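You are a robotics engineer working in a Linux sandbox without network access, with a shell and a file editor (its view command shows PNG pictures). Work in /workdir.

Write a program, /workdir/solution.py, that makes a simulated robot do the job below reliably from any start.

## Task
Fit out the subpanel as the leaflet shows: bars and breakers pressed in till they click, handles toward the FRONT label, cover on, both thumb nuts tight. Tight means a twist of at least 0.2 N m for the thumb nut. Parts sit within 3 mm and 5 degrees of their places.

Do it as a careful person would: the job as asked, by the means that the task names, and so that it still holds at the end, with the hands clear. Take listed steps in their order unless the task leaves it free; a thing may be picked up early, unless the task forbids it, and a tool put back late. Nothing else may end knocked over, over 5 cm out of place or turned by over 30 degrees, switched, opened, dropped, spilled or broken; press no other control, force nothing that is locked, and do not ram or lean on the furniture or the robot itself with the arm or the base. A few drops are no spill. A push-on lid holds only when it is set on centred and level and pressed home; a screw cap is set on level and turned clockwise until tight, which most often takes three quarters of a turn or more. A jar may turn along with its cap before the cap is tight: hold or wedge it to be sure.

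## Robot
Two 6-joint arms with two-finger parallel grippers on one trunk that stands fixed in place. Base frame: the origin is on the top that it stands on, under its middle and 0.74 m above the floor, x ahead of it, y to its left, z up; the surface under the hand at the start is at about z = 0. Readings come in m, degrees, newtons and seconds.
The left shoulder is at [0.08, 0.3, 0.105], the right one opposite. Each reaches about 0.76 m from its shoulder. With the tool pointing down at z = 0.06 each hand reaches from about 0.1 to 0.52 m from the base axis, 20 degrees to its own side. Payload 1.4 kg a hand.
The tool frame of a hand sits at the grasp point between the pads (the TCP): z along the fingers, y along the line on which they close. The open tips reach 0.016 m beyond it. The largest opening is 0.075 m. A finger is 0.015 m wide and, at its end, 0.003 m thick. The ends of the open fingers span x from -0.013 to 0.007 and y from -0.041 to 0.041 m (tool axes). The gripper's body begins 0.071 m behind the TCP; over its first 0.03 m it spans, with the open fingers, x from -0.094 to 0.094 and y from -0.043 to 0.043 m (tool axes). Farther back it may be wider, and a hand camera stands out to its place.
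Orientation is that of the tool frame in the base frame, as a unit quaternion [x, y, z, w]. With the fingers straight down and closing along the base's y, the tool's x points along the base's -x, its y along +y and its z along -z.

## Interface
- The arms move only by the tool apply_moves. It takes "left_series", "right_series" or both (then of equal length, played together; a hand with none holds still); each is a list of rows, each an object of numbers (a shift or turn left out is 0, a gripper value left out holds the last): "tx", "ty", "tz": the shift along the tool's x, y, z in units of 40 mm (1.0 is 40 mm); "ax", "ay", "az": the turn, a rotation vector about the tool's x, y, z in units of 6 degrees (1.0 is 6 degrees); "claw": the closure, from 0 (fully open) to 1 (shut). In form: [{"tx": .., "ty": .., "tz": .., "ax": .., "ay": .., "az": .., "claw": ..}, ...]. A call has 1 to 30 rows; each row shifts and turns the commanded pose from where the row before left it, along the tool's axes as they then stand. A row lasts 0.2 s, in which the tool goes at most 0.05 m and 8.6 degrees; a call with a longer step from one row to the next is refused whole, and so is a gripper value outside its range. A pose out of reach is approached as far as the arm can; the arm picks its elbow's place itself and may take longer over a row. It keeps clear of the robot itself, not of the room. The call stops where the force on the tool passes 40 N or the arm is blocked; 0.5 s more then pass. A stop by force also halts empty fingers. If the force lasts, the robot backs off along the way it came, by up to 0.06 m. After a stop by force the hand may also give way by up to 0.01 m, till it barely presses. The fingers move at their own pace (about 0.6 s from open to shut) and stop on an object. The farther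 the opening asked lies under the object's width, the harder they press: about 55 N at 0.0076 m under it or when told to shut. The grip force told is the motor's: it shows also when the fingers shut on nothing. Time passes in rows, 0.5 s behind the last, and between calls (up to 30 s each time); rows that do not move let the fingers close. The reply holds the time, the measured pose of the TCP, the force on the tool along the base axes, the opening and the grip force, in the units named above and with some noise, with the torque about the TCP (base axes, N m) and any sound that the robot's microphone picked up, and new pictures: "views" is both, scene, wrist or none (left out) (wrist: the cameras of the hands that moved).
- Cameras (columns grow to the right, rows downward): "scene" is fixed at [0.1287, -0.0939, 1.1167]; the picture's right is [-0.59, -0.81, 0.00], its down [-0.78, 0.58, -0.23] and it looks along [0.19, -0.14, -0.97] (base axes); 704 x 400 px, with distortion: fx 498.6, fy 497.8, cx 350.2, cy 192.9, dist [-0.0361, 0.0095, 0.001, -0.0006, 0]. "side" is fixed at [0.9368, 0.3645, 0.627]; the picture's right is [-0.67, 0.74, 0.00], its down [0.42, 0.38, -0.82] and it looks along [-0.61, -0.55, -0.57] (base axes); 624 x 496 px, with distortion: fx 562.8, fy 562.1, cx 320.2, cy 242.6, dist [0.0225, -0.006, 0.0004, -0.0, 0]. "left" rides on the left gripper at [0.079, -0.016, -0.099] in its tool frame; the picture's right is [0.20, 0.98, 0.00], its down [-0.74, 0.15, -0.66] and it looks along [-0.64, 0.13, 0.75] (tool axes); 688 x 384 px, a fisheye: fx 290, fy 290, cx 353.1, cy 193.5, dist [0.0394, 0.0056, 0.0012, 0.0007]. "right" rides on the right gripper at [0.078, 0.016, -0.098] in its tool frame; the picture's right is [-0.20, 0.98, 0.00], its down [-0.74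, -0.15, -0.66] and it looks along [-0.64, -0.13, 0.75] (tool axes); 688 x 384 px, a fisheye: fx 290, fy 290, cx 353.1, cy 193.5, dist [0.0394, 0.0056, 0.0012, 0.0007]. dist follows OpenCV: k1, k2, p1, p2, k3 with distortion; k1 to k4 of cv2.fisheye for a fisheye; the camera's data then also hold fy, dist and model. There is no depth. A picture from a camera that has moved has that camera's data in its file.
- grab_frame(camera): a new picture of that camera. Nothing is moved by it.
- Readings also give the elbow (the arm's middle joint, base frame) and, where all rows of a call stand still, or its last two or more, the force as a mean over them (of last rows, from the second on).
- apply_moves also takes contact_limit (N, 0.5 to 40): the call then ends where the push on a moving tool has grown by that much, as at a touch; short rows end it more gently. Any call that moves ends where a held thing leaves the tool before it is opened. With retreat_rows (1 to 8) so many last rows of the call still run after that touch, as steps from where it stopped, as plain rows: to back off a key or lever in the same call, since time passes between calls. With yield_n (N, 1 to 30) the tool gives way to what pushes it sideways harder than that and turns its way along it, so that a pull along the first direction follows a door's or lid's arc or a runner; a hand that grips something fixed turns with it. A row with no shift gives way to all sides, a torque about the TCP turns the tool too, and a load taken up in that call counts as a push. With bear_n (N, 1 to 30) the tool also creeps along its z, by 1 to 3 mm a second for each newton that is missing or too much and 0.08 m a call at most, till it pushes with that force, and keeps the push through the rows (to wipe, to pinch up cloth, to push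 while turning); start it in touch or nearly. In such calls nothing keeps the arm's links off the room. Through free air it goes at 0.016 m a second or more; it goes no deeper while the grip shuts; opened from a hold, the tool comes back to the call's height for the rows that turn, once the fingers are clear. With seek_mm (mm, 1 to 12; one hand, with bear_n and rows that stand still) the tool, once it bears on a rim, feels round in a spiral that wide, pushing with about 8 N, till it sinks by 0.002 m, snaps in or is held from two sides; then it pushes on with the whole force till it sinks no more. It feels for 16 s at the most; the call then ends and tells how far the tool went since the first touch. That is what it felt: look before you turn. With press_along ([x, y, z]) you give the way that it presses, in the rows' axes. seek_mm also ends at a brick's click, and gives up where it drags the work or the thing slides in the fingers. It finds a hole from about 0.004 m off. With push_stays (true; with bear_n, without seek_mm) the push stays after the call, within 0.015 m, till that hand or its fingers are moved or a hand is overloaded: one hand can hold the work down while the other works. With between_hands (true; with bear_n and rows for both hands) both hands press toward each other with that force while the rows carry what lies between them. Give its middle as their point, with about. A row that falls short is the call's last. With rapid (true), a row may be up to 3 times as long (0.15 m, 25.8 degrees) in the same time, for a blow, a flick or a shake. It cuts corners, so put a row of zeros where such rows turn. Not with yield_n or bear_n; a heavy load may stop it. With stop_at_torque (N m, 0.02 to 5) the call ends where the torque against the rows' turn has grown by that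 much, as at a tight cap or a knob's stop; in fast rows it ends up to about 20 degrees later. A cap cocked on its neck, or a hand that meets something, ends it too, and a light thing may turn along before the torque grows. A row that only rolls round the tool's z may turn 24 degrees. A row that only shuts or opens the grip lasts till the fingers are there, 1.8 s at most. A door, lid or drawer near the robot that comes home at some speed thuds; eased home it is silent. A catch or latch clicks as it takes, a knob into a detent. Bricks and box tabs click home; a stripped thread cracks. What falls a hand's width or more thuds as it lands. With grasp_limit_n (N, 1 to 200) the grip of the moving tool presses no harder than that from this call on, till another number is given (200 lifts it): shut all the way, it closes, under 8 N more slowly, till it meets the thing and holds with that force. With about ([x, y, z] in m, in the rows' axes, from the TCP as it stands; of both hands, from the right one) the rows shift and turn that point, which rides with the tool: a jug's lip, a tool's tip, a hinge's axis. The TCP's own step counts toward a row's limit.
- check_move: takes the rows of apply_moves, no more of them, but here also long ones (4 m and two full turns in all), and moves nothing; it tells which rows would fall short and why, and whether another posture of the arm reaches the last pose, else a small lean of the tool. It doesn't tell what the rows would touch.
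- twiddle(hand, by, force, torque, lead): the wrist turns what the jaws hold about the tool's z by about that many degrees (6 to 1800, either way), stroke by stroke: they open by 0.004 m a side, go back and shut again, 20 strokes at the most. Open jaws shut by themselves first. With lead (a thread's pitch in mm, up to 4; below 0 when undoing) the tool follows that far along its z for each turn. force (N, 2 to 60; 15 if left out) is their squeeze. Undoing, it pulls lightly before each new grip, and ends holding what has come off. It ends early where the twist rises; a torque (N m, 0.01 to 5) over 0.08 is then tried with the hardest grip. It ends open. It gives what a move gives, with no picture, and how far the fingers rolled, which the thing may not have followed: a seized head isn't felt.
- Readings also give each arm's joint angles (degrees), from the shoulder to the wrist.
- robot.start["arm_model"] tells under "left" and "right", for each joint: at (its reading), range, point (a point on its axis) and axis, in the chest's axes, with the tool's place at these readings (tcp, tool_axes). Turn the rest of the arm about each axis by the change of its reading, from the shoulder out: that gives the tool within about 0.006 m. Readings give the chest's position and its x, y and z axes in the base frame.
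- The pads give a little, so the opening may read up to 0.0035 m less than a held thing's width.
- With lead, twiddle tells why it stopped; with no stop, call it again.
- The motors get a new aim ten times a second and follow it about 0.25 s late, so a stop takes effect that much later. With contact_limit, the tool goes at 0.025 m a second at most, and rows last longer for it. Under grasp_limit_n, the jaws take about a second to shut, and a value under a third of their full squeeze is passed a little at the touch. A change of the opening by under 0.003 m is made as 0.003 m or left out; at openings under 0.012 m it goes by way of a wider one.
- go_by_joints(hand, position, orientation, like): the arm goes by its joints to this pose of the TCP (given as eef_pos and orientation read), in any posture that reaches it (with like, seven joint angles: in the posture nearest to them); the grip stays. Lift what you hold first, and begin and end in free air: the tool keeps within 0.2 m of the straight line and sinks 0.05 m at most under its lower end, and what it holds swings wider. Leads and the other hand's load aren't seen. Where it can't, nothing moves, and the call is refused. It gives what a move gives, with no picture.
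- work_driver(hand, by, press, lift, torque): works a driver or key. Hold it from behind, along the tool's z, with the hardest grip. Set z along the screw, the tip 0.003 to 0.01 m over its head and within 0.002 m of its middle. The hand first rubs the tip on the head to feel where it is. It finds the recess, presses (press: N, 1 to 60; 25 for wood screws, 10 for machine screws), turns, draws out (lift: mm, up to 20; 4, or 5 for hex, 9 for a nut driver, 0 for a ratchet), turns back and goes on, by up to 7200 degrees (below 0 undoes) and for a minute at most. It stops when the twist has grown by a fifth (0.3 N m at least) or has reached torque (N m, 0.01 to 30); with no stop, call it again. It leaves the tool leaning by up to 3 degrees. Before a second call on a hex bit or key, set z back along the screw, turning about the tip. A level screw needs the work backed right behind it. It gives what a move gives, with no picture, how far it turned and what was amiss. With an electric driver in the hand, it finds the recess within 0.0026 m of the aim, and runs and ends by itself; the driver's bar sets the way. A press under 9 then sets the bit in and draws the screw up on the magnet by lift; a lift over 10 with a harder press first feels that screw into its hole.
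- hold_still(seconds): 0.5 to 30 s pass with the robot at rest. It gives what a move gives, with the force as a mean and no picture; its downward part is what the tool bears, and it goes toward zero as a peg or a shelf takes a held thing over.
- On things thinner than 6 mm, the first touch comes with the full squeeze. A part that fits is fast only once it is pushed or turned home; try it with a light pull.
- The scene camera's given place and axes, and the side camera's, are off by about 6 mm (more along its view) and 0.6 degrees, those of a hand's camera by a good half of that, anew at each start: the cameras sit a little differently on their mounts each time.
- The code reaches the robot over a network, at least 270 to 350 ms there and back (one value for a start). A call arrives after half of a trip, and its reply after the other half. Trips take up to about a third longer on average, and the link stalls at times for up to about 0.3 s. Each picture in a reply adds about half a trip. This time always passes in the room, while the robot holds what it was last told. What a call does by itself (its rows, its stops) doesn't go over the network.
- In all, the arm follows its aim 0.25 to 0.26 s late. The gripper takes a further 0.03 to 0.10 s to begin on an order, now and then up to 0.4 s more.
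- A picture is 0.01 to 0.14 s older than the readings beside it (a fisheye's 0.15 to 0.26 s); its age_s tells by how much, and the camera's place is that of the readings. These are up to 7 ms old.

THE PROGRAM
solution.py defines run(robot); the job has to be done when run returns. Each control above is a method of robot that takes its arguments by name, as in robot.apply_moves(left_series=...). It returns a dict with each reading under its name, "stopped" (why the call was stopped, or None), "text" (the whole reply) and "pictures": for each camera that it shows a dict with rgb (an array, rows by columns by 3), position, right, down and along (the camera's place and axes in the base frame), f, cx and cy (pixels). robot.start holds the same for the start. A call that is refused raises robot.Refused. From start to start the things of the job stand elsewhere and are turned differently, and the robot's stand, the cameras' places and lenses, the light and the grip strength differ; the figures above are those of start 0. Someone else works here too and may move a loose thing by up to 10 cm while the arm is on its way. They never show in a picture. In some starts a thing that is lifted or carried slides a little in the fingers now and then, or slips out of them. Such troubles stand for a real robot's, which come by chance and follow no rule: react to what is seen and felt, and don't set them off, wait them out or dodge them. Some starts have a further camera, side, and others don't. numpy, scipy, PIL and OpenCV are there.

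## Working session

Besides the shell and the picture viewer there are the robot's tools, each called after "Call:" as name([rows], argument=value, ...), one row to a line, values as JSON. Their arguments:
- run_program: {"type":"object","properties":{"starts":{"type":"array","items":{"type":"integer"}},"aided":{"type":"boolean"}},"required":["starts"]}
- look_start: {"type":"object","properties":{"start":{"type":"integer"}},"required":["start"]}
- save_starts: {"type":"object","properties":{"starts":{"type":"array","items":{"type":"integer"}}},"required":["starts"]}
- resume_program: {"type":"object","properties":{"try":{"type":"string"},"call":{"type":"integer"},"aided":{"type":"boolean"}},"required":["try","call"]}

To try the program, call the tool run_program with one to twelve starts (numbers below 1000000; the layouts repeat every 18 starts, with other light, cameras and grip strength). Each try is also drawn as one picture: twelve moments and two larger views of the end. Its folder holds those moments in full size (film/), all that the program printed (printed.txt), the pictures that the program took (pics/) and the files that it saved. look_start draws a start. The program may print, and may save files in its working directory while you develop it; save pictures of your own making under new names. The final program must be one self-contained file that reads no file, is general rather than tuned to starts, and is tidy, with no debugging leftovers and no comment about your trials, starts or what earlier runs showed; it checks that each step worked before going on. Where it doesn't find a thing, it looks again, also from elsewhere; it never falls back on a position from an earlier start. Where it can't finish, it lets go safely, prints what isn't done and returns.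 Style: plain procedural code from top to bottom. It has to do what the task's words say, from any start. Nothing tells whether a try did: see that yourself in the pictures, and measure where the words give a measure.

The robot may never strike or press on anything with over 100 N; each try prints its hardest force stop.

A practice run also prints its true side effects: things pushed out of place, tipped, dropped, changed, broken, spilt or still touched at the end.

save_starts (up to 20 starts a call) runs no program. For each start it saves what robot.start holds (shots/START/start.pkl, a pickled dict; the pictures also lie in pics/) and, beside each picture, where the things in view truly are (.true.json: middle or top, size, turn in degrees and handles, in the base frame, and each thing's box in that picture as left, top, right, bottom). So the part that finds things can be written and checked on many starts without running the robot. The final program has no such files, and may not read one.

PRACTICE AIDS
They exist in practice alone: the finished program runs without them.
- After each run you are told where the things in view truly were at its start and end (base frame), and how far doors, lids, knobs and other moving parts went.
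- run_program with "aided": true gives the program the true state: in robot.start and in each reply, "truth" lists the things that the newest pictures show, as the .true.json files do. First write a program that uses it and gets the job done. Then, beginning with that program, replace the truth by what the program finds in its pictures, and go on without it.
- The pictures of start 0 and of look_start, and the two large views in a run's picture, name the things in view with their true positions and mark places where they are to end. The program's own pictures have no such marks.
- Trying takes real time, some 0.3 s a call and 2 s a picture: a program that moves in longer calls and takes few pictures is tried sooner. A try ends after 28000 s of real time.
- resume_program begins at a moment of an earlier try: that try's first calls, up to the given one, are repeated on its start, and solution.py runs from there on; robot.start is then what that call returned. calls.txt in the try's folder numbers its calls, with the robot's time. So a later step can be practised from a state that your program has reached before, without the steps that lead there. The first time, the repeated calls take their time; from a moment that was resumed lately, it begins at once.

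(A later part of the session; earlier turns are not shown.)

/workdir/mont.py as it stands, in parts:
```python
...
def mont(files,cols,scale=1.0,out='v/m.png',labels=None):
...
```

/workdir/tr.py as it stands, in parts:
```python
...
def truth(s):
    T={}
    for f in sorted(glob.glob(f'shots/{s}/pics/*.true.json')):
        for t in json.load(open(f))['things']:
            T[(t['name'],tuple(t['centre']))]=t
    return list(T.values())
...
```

```bash
cd /workdir; cat src/50_room.py src/55_motion.py src/60_grasps.py
```

```text
# ---------------------------------------------------------------- room to move in

CELL = 0.002
MAP_CORNER = np.array([-0.3, -0.9])
MAP_SIZE = (560, 860)
room = {"fixed": np.zeros(MAP_SIZE, np.float32)}


def cells(points):
    """Map indices under points."""
    index = np.rint(np.nan_to_num((points[..., :2] - MAP_CORNER) / CELL)).astype(int)
    return np.clip(index[..., 0], 0, MAP_SIZE[0] - 1), np.clip(index[..., 1], 0, MAP_SIZE[1] - 1)


def draw_blocks(blocks):
    """Height map of convex blocks, each given by its corners."""
    heights = np.zeros(MAP_SIZE, np.float32)
    for corners in sorted(blocks, key=lambda c: c[:, Z].max()):
        footprint = cv2.convexHull(np.rint((corners[:, :2] - MAP_CORNER)[:, ::-1] / CELL * 16).astype(np.int32))
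        cv2.fillConvexPoly(heights, footprint, float(corners[:, Z].max()), shift=4)
    return heights


def widen(heights, radius):
    size = 2 * round(radius / CELL) + 1
    return cv2.dilate(heights, cv2.getStructuringElement(cv2.MORPH_ELLIPSE, (size, size)))


def height_map(without=None):
    """The heights of all that stands on the table."""
    blocks = []
    for thing in things:
        if thing is not without and not thing.get("lost") and not is_held(thing):
            pose = where(thing)
            blocks += [transform(pose, s["points"]) for s in thing["shape"]["solids"]]
    return np.maximum(room["fixed"], draw_blocks(blocks))


def is_held(thing):
    return any(arm["holds"] is thing for arm in arms.values())


def hand_points(hand, width):
    """Points, in the tool frame, on the fingers, the gripper's body, its motor and its camera."""
    depths = [section[0] for section in FINGER_SECTIONS]
    points = []
    for z in (15.9, 10, 3, -5, -14, -24, -35, -47, -60):
        x0, x1, y0, y1 = (np.interp(-z, np.negative(depths), [section[i][j] for section in FINGER_SECTIONS])
                          for i in (1, 2) for j in (0, 1))
        points += [(x, s * (500 * width + y), z) for x in np.linspace(x0, x1, int((x1 - x0) / 16) + 2)
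                   for y in ((y1,) if z > -20 else (y0, y1)) for s in (-1, 1)]
    points += itertools.product(np.linspace(-94, 12, 6), np.linspace(-45, 45, 5), (-71,))
    points += itertools.product((-94, -60), (-45, 0, 45), (-101,))
    points += [(a - 44, b, z) for a, b in circle(38, 8) for z in (-130, -165, -200)]
    points += itertools.product((66, 98), -16 * SIDE[hand] + np.array([-15, 15]), (-88, -122))
    points += [(x, -10 * SIDE[hand], -104) for x in (15, 40)]
    return np.array(points) / 1000


def part_points(shape):
    """Points spread along a shape's longer edges."""
    points = []
    for a, b in shape["edges"]:
        if norm(b - a) > 0.008:
            points += list(np.linspace(a, b, int(norm(b - a) / 0.02) + 2))
    return np.array(points)[np.unique(np.round(np.array(points) / 0.008), axis=0, return_index=True)[1]]


def headroom(heights, poses, points):
    """For each pose, the least height of the points over what is under them."""
    placed = transform(poses, points)
    return (placed[..., Z] - heights[cells(placed)]).min(-1)


def arm_headroom(arm, joints, heights):
    """The same for the forearm and the wrist."""
    chain = links(arm["hand"], joints)
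    elbow, wrist, hand = (chain[k][..., :3, 3] for k in (2, 3, 4))
    placed = np.stack([hand, wrist, (2 * wrist + elbow) / 3, (wrist + 2 * elbow) / 3], -2)
    outside = norm(placed[..., :2] - shoulder(arm["hand"])[:2], axis=-1) > 0.12
    return np.where(outside, placed[..., Z] - 0.045 - heights[cells(placed)], 1.0).min(-1)


def raised(arm, pose, rise):
    """Joint readings with the tool so much higher, leaning outward only as far as it must; None if it can't be."""
    outward = pose[:2, 3] - shoulder(arm["hand"])[:2]
    heading = spin(Z, np.degrees(np.arctan2(outward[1], outward[0])))
    leans = heading @ spin(Y, -np.arange(0.0, min(60, 1 + 400 * rise), 1.5)) @ inv(heading)
    joints = joints_for(arm, shift(*pose[:3, 3] + (0, 0, rise)) @ leans @ shift(*-pose[:3, 3]) @ pose)
    fine = np.flatnonzero(room_in_joints(joints) > (1.5 if rise else -2))
    return joints[fine[0]] if len(fine) else None


def between(start, end, step=0.015, turn=4.0):
    """Poses along the straight way from one pose to another, without the first."""
    distance, angle = apart(start, end)
    twist = to_twist(inv(start) @ end)
    count = int(max(distance / step, angle / turn)) + 1
    return np.array([start @ from_twist(twist * k / count) for k in range(1, count + 1)])


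def find_way(arm, goal, rise=0.0):
    """Joint readings that take the tool up, across and down to so much above a goal; None if no way is clear."""
    heights = widen(height_map(), 0.016)
    points = hand_points(arm["hand"], arm["width"])
    if arm["holds"]:
        points = np.r_[points, transform(arm["holds"]["pose"], part_points(arm["holds"]["shape"]))]
    here = where(arm)
    best, best_gap = None, 0.004
    for level in np.arange(min(here[Z, 3], goal[Z, 3] + rise), 0.4, 0.02):
        climbs = max(level - here[Z, 3], 0.0), max(level - goal[Z, 3], rise)
        tops = raised(arm, here, climbs[0]), raised(arm, goal, climbs[1])
        if tops[0] is None or tops[1] is None:
            continue
        across = np.linspace(*tops, int((np.abs(tops[1] - tops[0]) / (2, 2, 2, 4, 4, 6)).max()) + 2)
        gap = min(headroom(heights, tool_at(arm, across), points).min(), arm_headroom(arm, across, heights).min())
        if gap > best_gap:
            best, best_gap = (climbs, across), gap
        if best_gap > 0.02:
            break
    if best is None or raised(arm, goal, rise) is None:
        return None
    climbs, across = best
    up = [raised(arm, here, height) for height in np.arange(0.015, climbs[0], 0.015)]
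    down = [raised(arm, goal, height) for height in np.arange(rise, climbs[1] - 0.003, 0.015)[::-1]]
    return np.array([joints for joints in [*up, *across[0 if climbs[0] else 1:], *down] if joints is not None])


# ---------------------------------------------------------------- moving

UNLOADED = np.zeros(6)


class Setback(Exception):
    """A step did not go as planned."""


def claw_for(width):
    return float(np.clip(1 - width / 0.075, 0, 1))


def follow(arm, reply, lost_aim=False):
    """Take in a reply. Where the robot has dropped the pose that it was told, aim on from where it stands."""
    take_readings(reply)
    if reply["stopped"] or lost_aim:
        arm["aim"] = read_tool(reply, arm["hand"])
    elif "out of reach" in reply["text"]:
        arm["aim"] = forward(arm["hand"], arm["joints"] + arm["sag"])


def send(robot, arm, aims, claw=None, still=0, **options):
    """Command the tool through these poses, one row each. Returns the last reply, with all that was heard."""
    rows, heard = [], ""
    for aim in [*aims, *[aims[-1] if len(aims) else arm["aim"]] * still]:
        twist = to_twist(inv(arm["aim"]) @ aim)
        rows.append(dict(zip(("tx", "ty", "tz", "ax", "ay", "az"),
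                             map(float, np.r_[twist[:3] / 0.04, np.degrees(twist[3:]) / 6]))))
        arm["aim"] = aim
    if claw is not None:
        rows[0]["claw"] = claw
    while rows:
        now, rows = rows[:30], rows[30:]
        reply = robot.apply_moves(**{arm["hand"] + "_series": now}, **options)
        follow(arm, reply)
        heard += "".join(line for line in reply["text"].splitlines() if line.startswith("heard"))
        if reply["stopped"] or "out of reach" in reply["text"]:
            break
    return {**reply, "heard": heard}


def paced(arm, commands, step):
    """Poses for joint commands, spaced evenly by at most a step a row and eased at both ends."""
    start = inverse(arm["hand"], arm["aim"])
    path = np.r_[[start if np.isfinite(start).all() else arm["joints"]], commands]
    path = np.concatenate([path[:1]] + [np.linspace(a, b, int(np.abs(b - a).max() / 3) + 2)[1:]
                                        for a, b in zip(path, path[1:])])
    poses = forward(arm["hand"], path)
    moves = np.array([apart(a, b) for a, b in zip(poses, poses[1:])])
    length = np.r_[0, np.cumsum(np.maximum(moves[:, 0] / step, moves[:, 1] / min(7.5, 400 * step)) + 1e-9)]
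    strides = np.r_[0.5, np.ones(int(length[-1])), 0.5, 0.2]
    marks = np.cumsum(strides) / strides.sum() * length[-1]
    return forward(arm["hand"], np.array([np.interp(marks, length, column) for column in path.T]).T)


def move(robot, arm, way, step=0.035, load=None, **options):
    """Take the joints through these readings, making up for their sag and friction.

    With load (force and torque about the TCP in base axes, one or one for each reading) the tool bears on what
    it touches. Without, it is in free air, and how far it falls short is remembered as sag.
    """
    way = np.atleast_2d(way)
    heading = np.clip(np.diff(np.r_[[arm["joints"]], way], axis=0) / 0.04, -1, 1)
    commands = way + arm["sag"] + STICTION * heading
    if load is not None:
        commands = commands + load @ jacobian(arm["hand"], way[-1]) / STIFFNESS
    commands = np.clip(commands, JOINT_LOW + (0, 0, 15, 0, 0, 0) + 0.3, JOINT_HIGH - 0.3)
    reply = send(robot, arm, paced(arm, commands, step), **options)
    if load is None and not reply["stopped"]:
        miss = commands[-1] - STICTION * heading[-1] - arm["sag"] - arm["joints"]
        arm["sag"] = np.clip(arm["sag"] + miss * np.abs(heading[-1]), -5, 5)
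    return reply


def glide(robot, arm, goal, step=0.012, **options):
    """Move the tool straight to a pose."""
    way = joints_for(arm, between(where(arm), goal))
    if room_in_joints(way[-1]) < -2:
        raise Setback("a pose is out of reach")
    return move(robot, arm, way[np.isfinite(way).all(1)], step, **options)


def lift(robot, arm, rise, **options):
    """Raise the tool straight up, leaning it only as far as the joints demand."""
    here = where(arm)
    way = [raised(arm, here, height) for height in np.linspace(0, rise, int(rise / 0.012) + 2)[1:]]
    return move(robot, arm, [joints for joints in way if joints is not None] or arm["joints"], 0.015, **options)


def travel(robot, arm, goal, rise=0.0, **options):
    """Take the tool to a pose, or to so much above it, by a way that is clear of everything."""
    way = find_way(arm, goal, rise)
    if way is None:
        raise Setback("no clear way was found")
    reply = move(robot, arm, way, **options)
    if reply["stopped"]:
        raise Setback("the arm was stopped on its way: " + str(reply["stopped"]))
    return reply


def look(robot, arm, wanted=()):
    """Take a picture with the hand's camera and learn from all that it shows. Returns it and the wanted fits."""
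    picture = send(robot, arm, [], still=1, views="wrist")["pictures"][arm["hand"]]
    camera = cameras[arm["hand"]]
    if not arm["holds"] and arm["width"] > 0.01:
        sight(picture, camera, arm)
    fits = {}
    for thing in sorted(things, key=lambda t: -t["shape"]["radius"] / norm(relative(t, camera)[0][:3, 3])):
        if not thing.get("lost") and (any(thing is w for w in wanted) or len(fits) < 5):
            fit = sight(picture, camera, thing)
            if fit:
                fits[id(thing)] = fit
    return picture, [fits.get(id(thing)) for thing in wanted]


# ---------------------------------------------------------------- grasps and seats

FINGERTIP = 0.0156


def depth_inside(shape, points):
    """How deep the deepest of the points lies in a shape; negative if all are outside."""
    return max(-(points @ s["planes"][:, :3].T + s["planes"][:, 3]).max(1).min() for s in shape["solids"])


def grasps_about(kind, pinch, width, tilts, depths, final=False):
    """Grasps that close along the y axis of a frame in the part, tilted about it, each as deep as it may go.

    With final, the untilted ones are those with which the part is set into its seat.
    """
    grasps, opening = [], min(width + 0.017, 0.075)
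    fingers = hand_points("right", opening)
    for tilt, flip in itertools.product(tilts, (0, 180)):
        for depth in depths if abs(tilt) < 20 or kind in PAINT else depths[-1:]:
            pose = pinch @ spin(Y, tilt) @ spin(Z, flip) @ DOWN @ shift(z=depth / 1000 - FINGERTIP)
            if depth_inside(SHAPES[kind], transform(pose, fingers)) < -0.0019:
                grasps.append({"pose": pose, "width": width, "opening": opening, "final": final and tilt == 0})
                break
    return grasps


def grasps_for(kind):
    steep = [s * t for s in (-1, 1) for t in (10, 20, 35, 42, 48, 55)]
    if kind in PAINT:
        width = 2 * SHAPES[kind]["points"][:, X].max()
        return (grasps_about(kind, shift(z=0.0505), 0.044, [0, *steep, -70, 70, -90, 90], (8, 7, 6, 5, 4), True)
                + grasps_about(kind, shift(z=0.03) @ spin(Z, 90), width, range(-180, 180, 45), (6,)))
    if kind == "nut":
        return [grasp for turn in range(0, 180, 30) for grasp in grasps_about(
            kind, shift(z=0.01) @ spin(Z, turn), 0.0245, (0, -12, 12, -24, 24, -45, 45, -135, 135, 180), (5, 3), True)]
    if kind == "cover":
        return [grasp for y in (-0.0585, 0.0585)
                for grasp in grasps_about(kind, shift(0, y, 0.011), 0.01, (0,), (5,), True)]
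    return (grasps_about(kind, shift(z=0.009), 0.01, [0, *steep, -140, 140, 180], (4, 2), True)
            + grasps_about(kind, shift(0.0055, 0, 0.0082) @ spin(X, 90), 0.0165,
                           [side + t for side in (0, 180) for t in (0, *steep)], (3, 0)))


def list_seats():
    """Where each part belongs in the enclosure, in the order of the leaflet's steps."""
    seats = [("brass", 0, shift(-0.03, -0.062, 0.0302)), ("silver", 0, shift(0.03, 0.062, 0.0302))]
    slots = 0
    for colour in BREAKER_ROW:
        wide = 2 if colour == "green" else 1
        seats.append((colour, 1, shift((slots + wide / 2 - 6) * SLOT_PITCH / 1000, 0, 0.01)))
        slots += wide
    seats += [("cover", 2, shift(z=0.052)), ("nut", 3, shift(-0.15, -0.064, 0.055)), ("nut", 3, shift(0.15, 0.064, 0.055))]
    return [{"kind": kind, "step": step, "pose": pose, "part": None} for kind, step, pose in seats]


GRASPS = {kind: grasps_for(kind) for kind in SHAPES if kind != "enclosure"}
```

```bash
cd /workdir; cat build.py dev/hooks.py dev/aided.py dev/lib.py dev/lg.py dev/replay.py; echo ------; cat dev/test6.py; echo -----; cat dev/test7.py; echo ----; cat dev/test3.py
```

```text
import sys,glob
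parts=[open(f).read() for f in sorted(glob.glob('/workdir/src/*.py'))]
text=''.join(parts).rstrip()+'\n'
for f in sys.argv[1:]: text+='\n\n'+open('/workdir/dev/'+f+'.py').read()
open('/workdir/solution.py','w').write(text);compile(text,'solution.py','exec');print(len(text.splitlines()),'lines')

# ================= development hooks =================
import pickle as _pk, time as _tm
np.set_printoptions(precision=2,suppress=True,linewidth=200)
_LOG=[];_N=[0];_FITS=[]
def mm(T): t=to_twist(T);return np.r_[t[:3]*1000,np.degrees(t[3:])].round(2)
def kind_of(t):
    n=t['name']
    return n.split()[0] if 'breaker' in n or 'bar' in n else 'enclosure' if 'enclosure' in n else 'cover' if 'cover' in n else 'nut' if 'nut' in n else None
def tpose(t,flip=0):
    R=spin(Z,t['yaw'])
    if t['tilt']>45: R=R@(spin(X,90 if flip else -90) if 'bar' in t['name'] else spin(Y,90 if flip else -90))
    return shift(*t['centre'])@R@shift(z=-t['size'][2]/2)
class _Spy:
    def __init__(s,robot): s._r=robot;s.start=robot.start;s.Refused=robot.Refused
    def __getattr__(s,name):
        f=getattr(s._r,name)
        def g(**k):
            r=f(**k);_N[0]+=1
            for c,p in r.get('pictures',{}).items(): p['call']=_N[0];p['name']=c
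            with open('log.pkl','ab') as o: _pk.dump(('call',_N[0],name,k,dict({a:b for a,b in r.items() if a!='pictures'},cams=list(r.get('pictures',{})))),o)
            return r
        return g
_sight=sight
def sight(picture,camera,frame,*a,**k):
    fit=_sight(picture,camera,frame,*a,**k)
    if fit:
        with open('log.pkl','ab') as o: _pk.dump(('fit',picture.get('call',0),picture.get('name'),frame.get('kind','hand'),dict(fit,edges=dict(points=fit['edges']['points'].astype(np.float32)))),o)
    return fit
def say(*a): print(f'[{_N[0]}]',*a,flush=True)
def aided_init(robot):
    set_up(robot.start)
    for t in robot.start['truth']:
        k=kind_of(t)
        if k and t['tilt']<45:
            T=tpose(t);things.append(new_frame(None,T,on_table(T,3,2),kind=k,shape=SHAPES[k]))
        elif k:
            c=np.array(t['centre']);room['fixed']=np.maximum(room['fixed'],draw_blocks([np.c_[circle(.045,12)+c[:2],[.05 if k=='green' else .025]*12]]))
    for h in SIDE: sight(robot.start['pictures'][h],cameras[h],arms[h])
def near(kind,xy): return min((t for t in things if t['kind']==kind),key=lambda t:norm(where(t)[:2,3]-xy))
def show(r,h='right'):
    t=r['text'];i=t.find('sound');return f"F {r.get(h+'_mean force',r[h+'_force'])} w {r[h+'_width']} g {r[h+'_finger_force']} stop {r['stopped']} {t[i-10:i+80] if i>=0 else ''} {[k for k in r if 'sound' in k]}"

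def extra(r): return [l for l in r['text'].splitlines() if not l.startswith(('left','right','chest','t:'))]
def tru(r,part):
    p=where(part)[:3,3];T=[t for t in r.get('truth',[]) if kind_of(t)==part['kind']]
    if not T: return None
    t=min(T,key=lambda t:norm(np.array(t['centre'][:2])-p[:2]));return t['centre'],t['yaw'],t['tilt'],t['foot_top_z']
def checkpoint(name):
    _pk.dump((belief,arms,cameras,things,room),open(f'cp_{name}_{_N[0]}.pkl','wb'));say('checkpoint',name)
def restore(robot,f):
    b,a,c,t,r=_pk.load(open(f,'rb'));belief.update(b);arms.update(a);cameras.update(c);things[:]=t;room.update(r);take_readings(robot.start)
import sys,glob,json,pickle,time,os
sys.path.insert(0,'/workdir')
for _f in sorted(glob.glob('/workdir/src/*.py')): exec(compile(open(_f).read(),_f,'exec'))
np.set_printoptions(precision=3,suppress=True,linewidth=170)
from mont import mont
from tr import truth,start
def load(f):
    p=json.load(open(f[:-4]+'.json'));p['rgb']=cv2.imread(f)[...,::-1].copy();p['file']=f;return p
def mm(T): t=to_twist(T);return np.r_[t[:3]*1000,np.degrees(t[3:])].round(2)
def kind_of(t):
    n=t['name']
    return n.split()[0] if 'breaker' in n or 'bar' in n else 'enclosure' if 'enclosure' in n else 'cover' if 'cover' in n else 'nut' if 'nut' in n else None
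def tpose(t,flip=0):
    R=spin(Z,t['yaw'])
    if t['tilt']>45: R=R@(spin(X,90 if flip else -90) if 'bar' in t['name'] else spin(Y,90 if flip else -90))
    return shift(*t['centre'])@R@shift(z=-t['size'][2]/2)
def draw(pic,fits,z=2,box=None,gam=.6):
    im=cv2.resize((255*(pic['rgb'][...,::-1]/255.)**gam).astype(np.uint8),None,fx=z,fy=z,interpolation=cv2.INTER_CUBIC)
    for f in fits:
        if not f: continue
        P=project(pic,transform(f['pose'],f['edges']['points']))
        for q,a in zip((P+.5)*z-.5,f['agreed']): cv2.circle(im,(int(q[0]*16),int(q[1]*16)),9 if z<3 else 14,((0,255,255) if f.get('good',1) else (255,255,0)) if a>.4 else (255,0,255),-1,cv2.LINE_AA,4)
    return im if box is None else im[int(box[1]*z):int(box[3]*z),int(box[0]*z):int(box[2]*z)]
exec(open('/workdir/dev/lib.py').read())
def rundir(n,s=None): return sorted(glob.glob(f'/workdir/runs/{int(n):03d}_start{"*" if s is None else s}'))[0]
def readlog(d):
    L=[]
    with open(d+'/log.pkl','rb') as f:
        while True:
            try: L.append(pickle.load(f))
            except Exception: return L
def picfile(d,call,cam):
    F=glob.glob(f'{d}/pics/{call:03d}_{cam}.png');return F[0] if F else None
def picmap(d,L):
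    F=sorted(glob.glob(d+'/pics/*.png'),key=lambda f:int(os.path.basename(f).split('_')[0]));M={0:{}};Q={}
    for f in F:
        n,cam=os.path.basename(f)[:-4].split('_')[:2]
        if int(n)==0: M[0][cam]=f
        else: Q.setdefault(cam,[]).append(f)
    for e in L:
        if e[0]=='call':
            for cam in e[4].get('cams',[k[:-7] for k in e[3] if k.endswith('_series')] if e[3].get('views')=='wrist' else []): M.setdefault(e[1],{})[cam]=Q[cam].pop(0)
    return M
def view(d,calls,cols=2,z=1.1,box=None,out='v/m1.png',plain=False):
    L=readlog(d);ims=[];lab=[]
    for c in calls:
        for cam,f in picmap(d,L).get(c,{}).items():
            fits=[e[4] for e in L if e[0]=='fit' and e[1]==c and e[2]==cam]
            ims.append(draw(load(f),[] if plain else fits,z,box));lab.append(f'{c} {cam} '+' '.join(f"{e[3][:2]}{e[4]['support']:.2f}" for e in L if e[0]=='fit' and e[1]==c and e[2]==cam))
    mont(ims,cols,1,out,lab)
if __name__=='__main__' and sys.argv[0].endswith('lg.py'):
    a=sys.argv[1].split(':');kw=eval('dict('+' '.join(sys.argv[3:])+')');view(rundir(*a),[int(x) for x in sys.argv[2].split(',')],**kw)
exec(open('/workdir/dev/lg.py').read().split("if __name__")[0])
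class Done(Exception): pass
class Replay:
    Refused=KeyError
    def __init__(s,d):
        s.L=readlog(d);s.M=picmap(d,s.L);s.calls=[e for e in s.L if e[0]=='call'];s.i=0
        st=[e for e in s.L if e[0]=='start']
        s.start=dict(st[0][1]) if st else start(int(d.split('start')[1]));s.start['pictures']={c:load(f) for c,f in s.M[0].items()}
        if 'truth' not in s.start: s.start['truth']=truth(int(d.split('start')[1])%18)
    def __getattr__(s,name):
        def g(**k):
            if s.i>=len(s.calls): raise Done
            e=s.calls[s.i];s.i+=1;r=dict(e[4]);r['pictures']={c:load(f) for c,f in s.M.get(e[1],{}).items()};return r
        return g
------
def about_tcp(T,*s): A=adjoint(inv(T));return A@spread(*s)@A.T
def t_pick(robot,arm,part,G,rise=.045,**k):
    g=lambda h:shift(z=h)@where(part)@G['pose']
    travel(robot,arm,g(0),rise,claw=claw_for(G['opening']));look(robot,arm,[part])
    move(robot,arm,raised(arm,g(0),.018),.012);f=look(robot,arm,[part])[1][0];say('hover',f and round(f['support'],2),mm(inv(g(.018))@where(arm)))
    glide(robot,arm,g(0),.006,load=UNLOADED);say('down',mm(inv(g(0))@where(arm)))
    r=send(robot,arm,[],claw=1.0,still=4,**k);say('grip',show(r,arm['hand']),mm(inv(g(0))@where(arm)))
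    e=to_twist(inv(where(arm))@where(part)@G['pose']);T=from_twist(e*[1,0,1,0,1,0])@inv(G['pose'])
    reset_frame(part,arm,T,about_tcp(T,1.5,.3,1.5,1.5,2,.4));arm['holds']=part
    lift(robot,arm,.03);f=look(robot,arm,[part])[1][0];say('in hand',f and round(f['support'],2),mm(part['pose']@G['pose']),arm['sag'])
def t_align(robot,arm,part,E,seat,rises):
    g=lambda h:where(E)@shift(z=h)@seat@inv(part['pose']);off=lambda:mm(inv(where(E)@seat)@where(part))
    travel(robot,arm,g(0),rises[0]);look(robot,arm,[part,E])
    for h in rises[1:]:
        glide(robot,arm,g(h),.008);a=off();f=look(robot,arm,[part,E])[1];say('h',h,a,off(),[x and round(x['support'],2) for x in f],tru(arm['reply'],part))
def t_release(robot,arm,part,E,opening,rise=.04):
    send(robot,arm,[],claw=claw_for(opening),still=3);reset_frame(part,E,inv(where(E))@where(part),spread(2,2,2,2,2,2));arm['holds']=None
    lift(robot,arm,rise);f=look(robot,arm,[part,E])[1];say('released',mm(part['pose']),[x and round(x['support'],2) for x in f],tru(arm['reply'],part))
CORNER=np.array([.04,.0049,0])
def tilted(seat,e,pitch,roll,inset=(0,0,0),yaw=0):
    c=CORNER*(*e,0);return seat@shift(*c+np.array(inset)*(-e[0],-e[1],1))@spin(Z,yaw*e[0]*e[1])@spin(Y,pitch*e[0])@spin(X,-roll*e[1])@shift(*-c)
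def t_bar(robot,arm,part,E,seat,e,side=2.5,down=3):
    S=where(E)@seat;off=lambda T:mm(inv(T)@where(part));corner=lambda:(transform(inv(S)@where(part),CORNER*(*e,0))-CORNER*(*e,0))*1000
    def stage(name,poses,forces,ats):
        tools=np.array(poses)@inv(part['pose']);W=[]
        for P,T,f,at in zip(poses,tools,forces,ats):
            F=S[:3,:3]@(np.array(f)*(*e,-1));W.append(np.r_[F,np.cross(transform(P,at)-T[:3,3],F)])
        r=move(robot,arm,joints_for(arm,tools),.005,load=np.array(W),still=1);say(name,corner(),off(S)[3:],r[arm['hand']+'_force'],r['heard'],r['stopped'],tru(r,part));return r
    c=CORNER*(*e,0);o=np.zeros(3)
    stage('touch',[tilted(S,e,6,15,(.003,.002,.003))],[(0,0,down)],[c])
    stage('side',[tilted(S,e,6,15,(.003,.0005,.001))],[(0,side,down)],[c])
    stage('end',[tilted(S,e,6,15,(0,.0005,.001))],[(side,side,down)],[c])
    stage('pitch',[tilted(S,e,p,15,(0,.0005,.001),.7) for p in (4,2,0)],[(side,side,down)]*3,[c,c,o])
    stage('roll',[tilted(S,e,0,p) for p in (15,10,5,0)],[(side/2,side,down+2)]*4,[o]*4)
    for F in (12,22,32):
        if stage('press',[S],[(0,0,F)],[o])['heard']: break
    stage('unload',[S],[(0,0,0)],[o])
def run(robot):
    robot=_Spy(robot);aided_init(robot);arm=arms['right'];E=near('enclosure',(0,0));seats=list_seats()
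    for p,a in (((.25,-.33,.15),0),((.3,-.25,.15),70),((.3,-.3,.14),-60)):
        travel(robot,arm,shift(*p)@spin(Z,a)@DOWN);look(robot,arm)
    part=near('silver',(0,0));t_pick(robot,arm,part,GRASPS['silver'][0]);seat=seats[1]['pose'];e=(1,-1)
    t_align(robot,arm,part,E,tilted(seat,e,6,15,(.003,.002,0)),(.04,.02,.009));checkpoint('bar')
    t_bar(robot,arm,part,E,seat,e);t_release(robot,arm,part,E,.018)
    part=near('cover',(0,0));t_pick(robot,arm,part,GRASPS['cover'][0]);seat=seats[13]['pose']
    t_align(robot,arm,part,E,seat,(.05,.035,.02));checkpoint('cover')
    g=lambda h:where(E)@shift(z=h)@seat@inv(part['pose']);off=lambda:mm(inv(where(E)@seat)@where(part))
    for h,F in ((.01,0),(0,0),(0,6),(0,0)):
        r=glide(robot,arm,g(h),.005,load=np.array([0,0,-F,0,0,0]));say('cover',off(),show(r),r['heard'],tru(r,part))
    t_release(robot,arm,part,E,.025);checkpoint('nut')
-----
def about_tcp(T,*s): A=adjoint(inv(T));return A@spread(*s)@A.T
def t_pick(robot,arm,part,G,rise=.045,**k):
    g=lambda h:shift(z=h)@where(part)@G['pose']
    travel(robot,arm,g(0),rise,claw=claw_for(G['opening']));look(robot,arm,[part])
    move(robot,arm,raised(arm,g(0),.018),.012);f=look(robot,arm,[part])[1][0];say('hover',f and round(f['support'],2),mm(inv(g(.018))@where(arm)))
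    glide(robot,arm,g(0),.006,load=UNLOADED);say('down',mm(inv(g(0))@where(arm)))
    r=send(robot,arm,[],claw=1.0,still=4,**k);say('grip',show(r,arm['hand']),mm(inv(g(0))@where(arm)))
    e=to_twist(inv(where(arm))@where(part)@G['pose']);T=from_twist(e*[1,0,1,0,1,0])@inv(G['pose'])
    reset_frame(part,arm,T,about_tcp(T,1.5,.3,1.5,1.5,2,.4));arm['holds']=part
    lift(robot,arm,.03);f=look(robot,arm,[part])[1][0];say('in hand',f and round(f['support'],2),mm(part['pose']@G['pose']),arm['sag'])
def t_align(robot,arm,part,E,seat,rises):
    g=lambda h:where(E)@shift(z=h)@seat@inv(part['pose']);off=lambda:mm(inv(where(E)@seat)@where(part))
    travel(robot,arm,g(0),rises[0]);look(robot,arm,[part,E])
    for h in rises[1:]:
        glide(robot,arm,g(h),.008);a=off();f=look(robot,arm,[part,E])[1];say('h',h,a,off(),[x and round(x['support'],2) for x in f],tru(arm['reply'],part))
def t_release(robot,arm,part,E,opening,rise=.04):
    send(robot,arm,[],claw=claw_for(opening),still=3);reset_frame(part,E,inv(where(E))@where(part),spread(2,2,2,2,2,2));arm['holds']=None
    lift(robot,arm,rise);f=look(robot,arm,[part,E])[1];say('released',mm(part['pose']),[x and round(x['support'],2) for x in f],tru(arm['reply'],part))
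CORNER=np.array([.04,.0049,0])
def tilted(seat,e,pitch,roll,inset=(0,0,0),yaw=0):
    c=CORNER*(*e,0);return seat@shift(*c+np.array(inset)*(-e[0],-e[1],1))@spin(Z,yaw*e[0]*e[1])@spin(Y,pitch*e[0])@spin(X,-roll*e[1])@shift(*-c)
def t_bar(robot,arm,part,E,seat,e,side=2.5,down=3):
    S=where(E)@seat;off=lambda T:mm(inv(T)@where(part));corner=lambda:(transform(inv(S)@where(part),CORNER*(*e,0))-CORNER*(*e,0))*1000
    def stage(name,poses,forces,ats):
        tools=np.array(poses)@inv(part['pose']);W=[]
        for P,T,f,at in zip(poses,tools,forces,ats):
            F=S[:3,:3]@(np.array(f)*(*e,-1));W.append(np.r_[F,np.cross(transform(P,at)-T[:3,3],F)])
        r=move(robot,arm,joints_for(arm,tools),.005,load=np.array(W),still=1);say(name,corner(),off(S)[3:],r[arm['hand']+'_force'],r['heard'],r['stopped'],tru(r,part));return r
    c=CORNER*(*e,0);o=np.zeros(3)
    stage('touch',[tilted(S,e,6,15,(.003,.002,.003))],[(0,0,down)],[c])
    stage('side',[tilted(S,e,6,15,(.003,.0005,.001))],[(0,side,down)],[c])
    stage('end',[tilted(S,e,6,15,(0,.0005,.001))],[(side,side,down)],[c])
    stage('pitch',[tilted(S,e,p,15,(0,.0005,.001),.7) for p in (4,2,0)],[(side,side,down)]*3,[c,c,o])
    stage('roll',[tilted(S,e,0,p) for p in (15,10,5,0)],[(side/2,side,down+2)]*4,[o]*4)
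    for F in (12,22,32):
        if stage('press',[S],[(0,0,F)],[o])['heard']: break
    stage('unload',[S],[(0,0,0)],[o])

def run(robot):
    robot=_Spy(robot);restore(robot,'/workdir/runs/014_start0/cp_on_20.pkl');arm=arms['right'];E=near('enclosure',(0,0));part=arm['holds']
    G=GRASPS['nut'][0];seat=list_seats()[15]['pose']
    def tool(angle,grip,h): return where(E)@shift(*(inv(where(E))@where(part))[:2,3],h)@spin(Z,angle)@grip
    def defl(): return ((inverse('right',arm['aim'])-arm['joints']-arm['sag'])*STIFFNESS)[5].round(2)
    h=(inv(where(E))@where(part))[2,3];grip=shift(z=-h)@inv(where(E)@shift(*(inv(where(E))@where(part))[:2,3]))@where(arm)
    a0=np.degrees(np.arctan2(-grip[1,0],-grip[0,0]));grip=G['pose'];j=arm['joints'][5]
    A=np.arange(-180,180,5.);J=joints_for(arm,np.array([tool(a,grip,h) for a in A]));lo=A[np.argmin(abs(J[:,5]+95))];say(a0,lo,h)
    r=move(robot,arm,joints_for(arm,np.array([where(part)@spin(Z,-a)@inv(part['pose']) for a in np.arange(5,90,5)])),.03,load=np.array([0,0,-5,0,0,0]));say('first',defl(),show(r),extra(r))
    for k in range(16):
        send(robot,arm,[],claw=claw_for(.036),still=2)
        if arm['holds']: arm['holds']=None;reset_frame(part,E,shift(.15,.064,h),spread(.5,.5,1,.5,.5,.01))
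        loosen(part,spread(.1,.1,.8,.1,.1,.01));h=part['pose'][2,3]
        B=np.arange(lo-190,lo+1,5.);J=joints_for(arm,np.array([tool(a,grip,h) for a in B]));i=np.argmin(abs(J[:,5]-arm['joints'][5]))
        move(robot,arm,J[i:],.03);f=look(robot,arm,[part])[1][0];h=part['pose'][2,3];e=mm(inv(tool(lo,grip,h))@where(arm))
        r=send(robot,arm,[],claw=1.0,still=1,grasp_limit_n=12);g=(r['right_width'],r['right_finger_force']);t=r['t']
        r=move(robot,arm,joints_for(arm,np.array([tool(a,grip,h) for a in B[::-1]])),.03,load=np.array([0,0,-2,0,0,0]),stop_at_torque=.12)
        say(k,mm(part['pose']),round(f['support'],2),e[:3],g,round(r['t']-t,1),arm['joints'][5].round(1),defl(),r['right_wrist_torque'],r['stopped'],extra(r))
        if r['stopped']: break
    checkpoint('snug')
    r=send(robot,arm,[],claw=1.0,still=1,grasp_limit_n=40)
    for tq in (.1,.1,.2,.2,.3,.3,.3,.3,.4,.4,.4,0):
        r=move(robot,arm,arm['joints'],.01,load=np.array([0,0,0,0,0,-tq]),still=2);say(tq,arm['joints'][5].round(2),defl(),r['right_wrist_torque'],r['right_finger_force'],extra(r))
    send(robot,arm,[],claw=claw_for(.04),still=3);lift(robot,arm,.02);loosen(part,spread(.1,.1,.8,.1,.1,.01));look(robot,arm,[part]);say(mm(part['pose']))
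----
NO=np.zeros(3)
def t_pick(robot,arm,part,grip,opening,rise=.05,**k):
    g=lambda h:shift(z=h)@where(part)@grip
    travel(robot,arm,g(rise),claw=claw_for(opening));look(robot,arm,[part])
    glide(robot,arm,g(.025));f=look(robot,arm,[part])[1][0];say('hover',f['support'],mm(inv(g(.025))@where(arm)))
    glide(robot,arm,g(.008));say('near',mm(inv(g(.008))@where(arm)))
    glide(robot,arm,g(0),push=NO,step=.005);say('down',mm(inv(g(0))@where(arm)))
    r=send(robot,arm,[],claw=1.0,still=4,**k);say('grip',show(r,arm['hand']),mm(inv(g(0))@where(arm)))
    T=inv(where(arm))@where(part);reset_frame(part,arm,T,adjoint(inv(T))@spread(2,1.5,2,2,3,2)@adjoint(inv(T)).T);arm['holds']=part
    glide(robot,arm,shift(z=.03)@where(arm));f=look(robot,arm,[part])[1][0];say('in hand',f['support'],mm(part['pose']@grip))
def t_insert(robot,arm,part,E,seat,rises,forces,name):
    g=lambda h:where(E)@shift(z=h)@seat@inv(part['pose']);off=lambda:mm(inv(where(E)@seat)@where(part))
    travel(robot,arm,g(rises[0]));look(robot,arm,[part,E])
    for h in rises[1:]:
        glide(robot,arm,g(h),step=.008);a=off();f=look(robot,arm,[part,E])[1];say('h',h,a,off(),[x and round(x['support'],2) for x in f],tru(arm['reply'],part))
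    checkpoint(name)
    r=glide(robot,arm,g(0),step=.004,push=NO,still=2);say('in',off(),show(r),extra(r),tru(r,part))
    for F in forces:
        r=move(robot,arm,joints_for(arm,g(0)),.005,push=np.array([0,0,-F]),still=2);say('F',F,off(),show(r),extra(r),tru(r,part))
        if r['stopped'] or extra(r): break
    move(robot,arm,joints_for(arm,g(0)),push=NO);look(robot,arm,[part,E]);say('unloaded',off())
    r=move(robot,arm,joints_for(arm,g(.002)),push=np.array([0,0,4.]),still=2);say('pull',off(),show(r),extra(r),tru(r,part))
    r=move(robot,arm,joints_for(arm,g(0)),push=np.array([0,0,-15.]),still=2);say('again',off(),show(r),extra(r),tru(r,part))
    move(robot,arm,joints_for(arm,g(0)),push=NO)
def t_release(robot,arm,part,E,opening,rise=.04):
    send(robot,arm,[],claw=claw_for(opening),still=3);reset_frame(part,E,inv(where(E))@where(part),spread(2,2,2,2,2,2));arm['holds']=None
    glide(robot,arm,shift(z=rise)@where(arm));f=look(robot,arm,[part,E])[1];say('released',mm(part['pose']),[x and round(x['support'],2) for x in f])
def run(robot):
    robot=_Spy(robot);aided_init(robot);arm=arms['right'];E=near('enclosure',(0,0))
    for p,a in (((.25,-.33,.15),0),((.3,-.25,.15),70),((.3,-.3,.14),-60)):
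        travel(robot,arm,shift(*p)@spin(Z,a)@DOWN);look(robot,arm)
    part=near('silver',(0,0));grip=shift(z=.006+.0156)@spin(Z,90)@DOWN
    grip=shift(z=.006+.0156)@DOWN
    t_pick(robot,arm,part,grip,.03,.05)
    t_insert(robot,arm,part,E,shift(.03,.062,.032),(.04,.025,.015,.008),(5,10,20,30,38),'bar')
    t_release(robot,arm,part,E,.018)
    for xy,kind,slot,yaw in (((.265,-.4),'red',10,0),((.399,-.538),'blue',11,0)):
        part=near(kind,xy);grip=shift(z=.0425+.0156)@spin(Z,yaw)@DOWN;seat=shift((slot-5.5)*.0254,0,.0105)
        t_pick(robot,arm,part,grip,.06)
        t_insert(robot,arm,part,E,seat,(.085,.07,.045,.02) if slot==11 else (.07,.045,.03,.018),(5,10,20,30,38),kind)
        t_release(robot,arm,part,E,.056)
```

```bash
cd /workdir; cat tr.py mont.py; ls shots/0 shots/0/pics; python - <<'E'
exec(open('dev/lib.py').read())
ims=[cv2.imread(f'shots/{s}/pics/000_scene.png') for s in range(9)]
mont(ims,3,1,'v/m1.png',[str(s) for s in range(9)])
ims=[cv2.imread(f'shots/{s}/pics/000_scene.png') for s in range(9,18)]
mont(ims,3,1,'v/m2.png',[str(s) for s in range(9,18)])
for t in truth(0): print(t)
E
```

```text
import json,glob,pickle,numpy as np
def truth(s):
    T={}
    for f in sorted(glob.glob(f'shots/{s}/pics/*.true.json')):
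        for t in json.load(open(f))['things']:
            T[(t['name'],tuple(t['centre']))]=t
    return list(T.values())
def start(s): return pickle.load(open(f'shots/{s}/start.pkl','rb'))
import cv2,numpy as np,sys
def mont(files,cols,scale=1.0,out='v/m.png',labels=None):
    ims=[cv2.imread(f) if isinstance(f,str) else f for f in files]
    ims=[cv2.resize(i,None,fx=scale,fy=scale,interpolation=cv2.INTER_AREA if scale<1 else cv2.INTER_CUBIC) if scale!=1 else i for i in ims]
    H=max(i.shape[0] for i in ims);W=max(i.shape[1] for i in ims)
    rows=(len(ims)+cols-1)//cols
    M=np.zeros((H*rows,W*cols,3),np.uint8)
    for k,i in enumerate(ims):
        r,c=divmod(k,cols);M[r*H:r*H+i.shape[0],c*W:c*W+i.shape[1]]=i
        if labels: cv2.putText(M,str(labels[k]),(c*W+3,r*H+14),0,0.5,(0,255,255),1)
    cv2.imwrite(out,M)
shots/0:
pics
start.pkl

shots/0/pics:
000_left.json
000_left.png
000_left.true.json
000_right.json
000_right.png
000_right.true.json
000_scene.json
000_scene.png
000_scene.true.json
000_side.json
000_side.png
000_side.true.json
{'name': 'subpanel enclosure', 'centre': [0.296, -0.202, 0.033], 'size': [0.336, 0.17, 0.066], 'yaw': -91.0, 'tilt': 0, 'foot_top_z': [0.0, 0.066], 'box': [233, 182, 428, 313]}
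{'name': 'panel cover', 'centre': [0.497, -0.205, 0.01], 'size': [0.34, 0.174, 0.019], 'yaw': -91.0, 'tilt': 0, 'foot_top_z': [0.0, 0.019], 'box': [145, 241, 356, 386]}
{'name': 'brass ground bar', 'centre': [0.475, 0.025, 0.008], 'size': [0.08, 0.01, 0.015], 'yaw': -100.0, 'tilt': 0, 'foot_top_z': [0.0, 0.015], 'box': [341, 342, 383, 383]}
{'name': 'silver neutral bar', 'centre': [0.452, -0.455, 0.008], 'size': [0.08, 0.01, 0.015], 'yaw': -91.0, 'tilt': 0, 'foot_top_z': [0.0, 0.015], 'box': [164, 221, 192, 244]}
{'name': 'green double breaker', 'centre': [0.382, -0.442, 0.033], 'size': [0.05, 0.074, 0.066], 'yaw': -79.0, 'tilt': 0, 'foot_top_z': [0.0, 0.066], 'box': [186, 190, 232, 235]}
{'name': 'red twenty amp breaker', 'centre': [0.292, 0.017, 0.012], 'size': [0.024, 0.074, 0.066], 'yaw': -106.0, 'tilt': 90, 'foot_top_z': [0.0, 0.024], 'box': [397, 273, 448, 311]}
{'name': 'red twenty amp breaker', 'centre': [0.265, -0.4, 0.033], 'size': [0.024, 0.074, 0.066], 'yaw': -90.0, 'tilt': 0, 'foot_top_z': [0.0, 0.066], 'box': [249, 178, 282, 204]}
{'name': 'blue fifteen amp breaker', 'centre': [0.162, 0.014, 0.033], 'size': [0.024, 0.074, 0.066], 'yaw': -103.0, 'tilt': 0, 'foot_top_z': [0.0, 0.066], 'box': [445, 232, 486, 276]}
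{'name': 'yellow twenty five amp breaker', 'centre': [0.398, 0.004, 0.033], 'size': [0.024, 0.074, 0.066], 'yaw': -93.0, 'tilt': 0, 'foot_top_z': [0.0, 0.066], 'box': [360, 293, 404, 346]}
{'name': 'blue fifteen amp breaker', 'centre': [0.277, -0.454, 0.012], 'size': [0.024, 0.074, 0.066], 'yaw': -112.0, 'tilt': 90, 'foot_top_z': [0.0, 0.024], 'box': [222, 182, 257, 209]}
{'name': 'blue fifteen amp breaker', 'centre': [0.283, 0.158, 0.012], 'size': [0.024, 0.074, 0.066], 'yaw': 73.0, 'tilt': 90, 'foot_top_z': [0.0, 0.024], 'box': [483, 314, 531, 363]}
{'name': 'red twenty amp breaker', 'centre': [0.38, 0.052, 0.033], 'size': [0.024, 0.074, 0.066], 'yaw': -90.0, 'tilt': 0, 'foot_top_z': [0.0, 0.066], 'box': [393, 301, 435, 356]}
{'name': 'yellow twenty five amp breaker', 'centre': [0.188, -0.499, 0.033], 'size': [0.024, 0.074, 0.066], 'yaw': -102.0, 'tilt': 0, 'foot_top_z': [0.0, 0.066], 'box': [244, 152, 278, 185]}
{'name': 'red twenty amp breaker', 'centre': [0.435, 0.167, 0.012], 'size': [0.024, 0.074, 0.066], 'yaw': 139.0, 'tilt': 90, 'foot_top_z': [0.0, 0.024], 'box': [438, 365, 498, 424]}
{'name': 'blue fifteen amp breaker', 'centre': [0.399, -0.538, 0.033], 'size': [0.024, 0.074, 0.066], 'yaw': -76.0, 'tilt': 0, 'foot_top_z': [0.0, 0.066], 'box': [156, 179, 191, 220]}
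{'name': 'thumb nut', 'centre': [0.543, 0.07, 0.008], 'size': [0.025, 0.025, 0.016], 'yaw': -67.0, 'tilt': 0, 'foot_top_z': [0.0, 0.016], 'box': [346, 395, 366, 415]}
```

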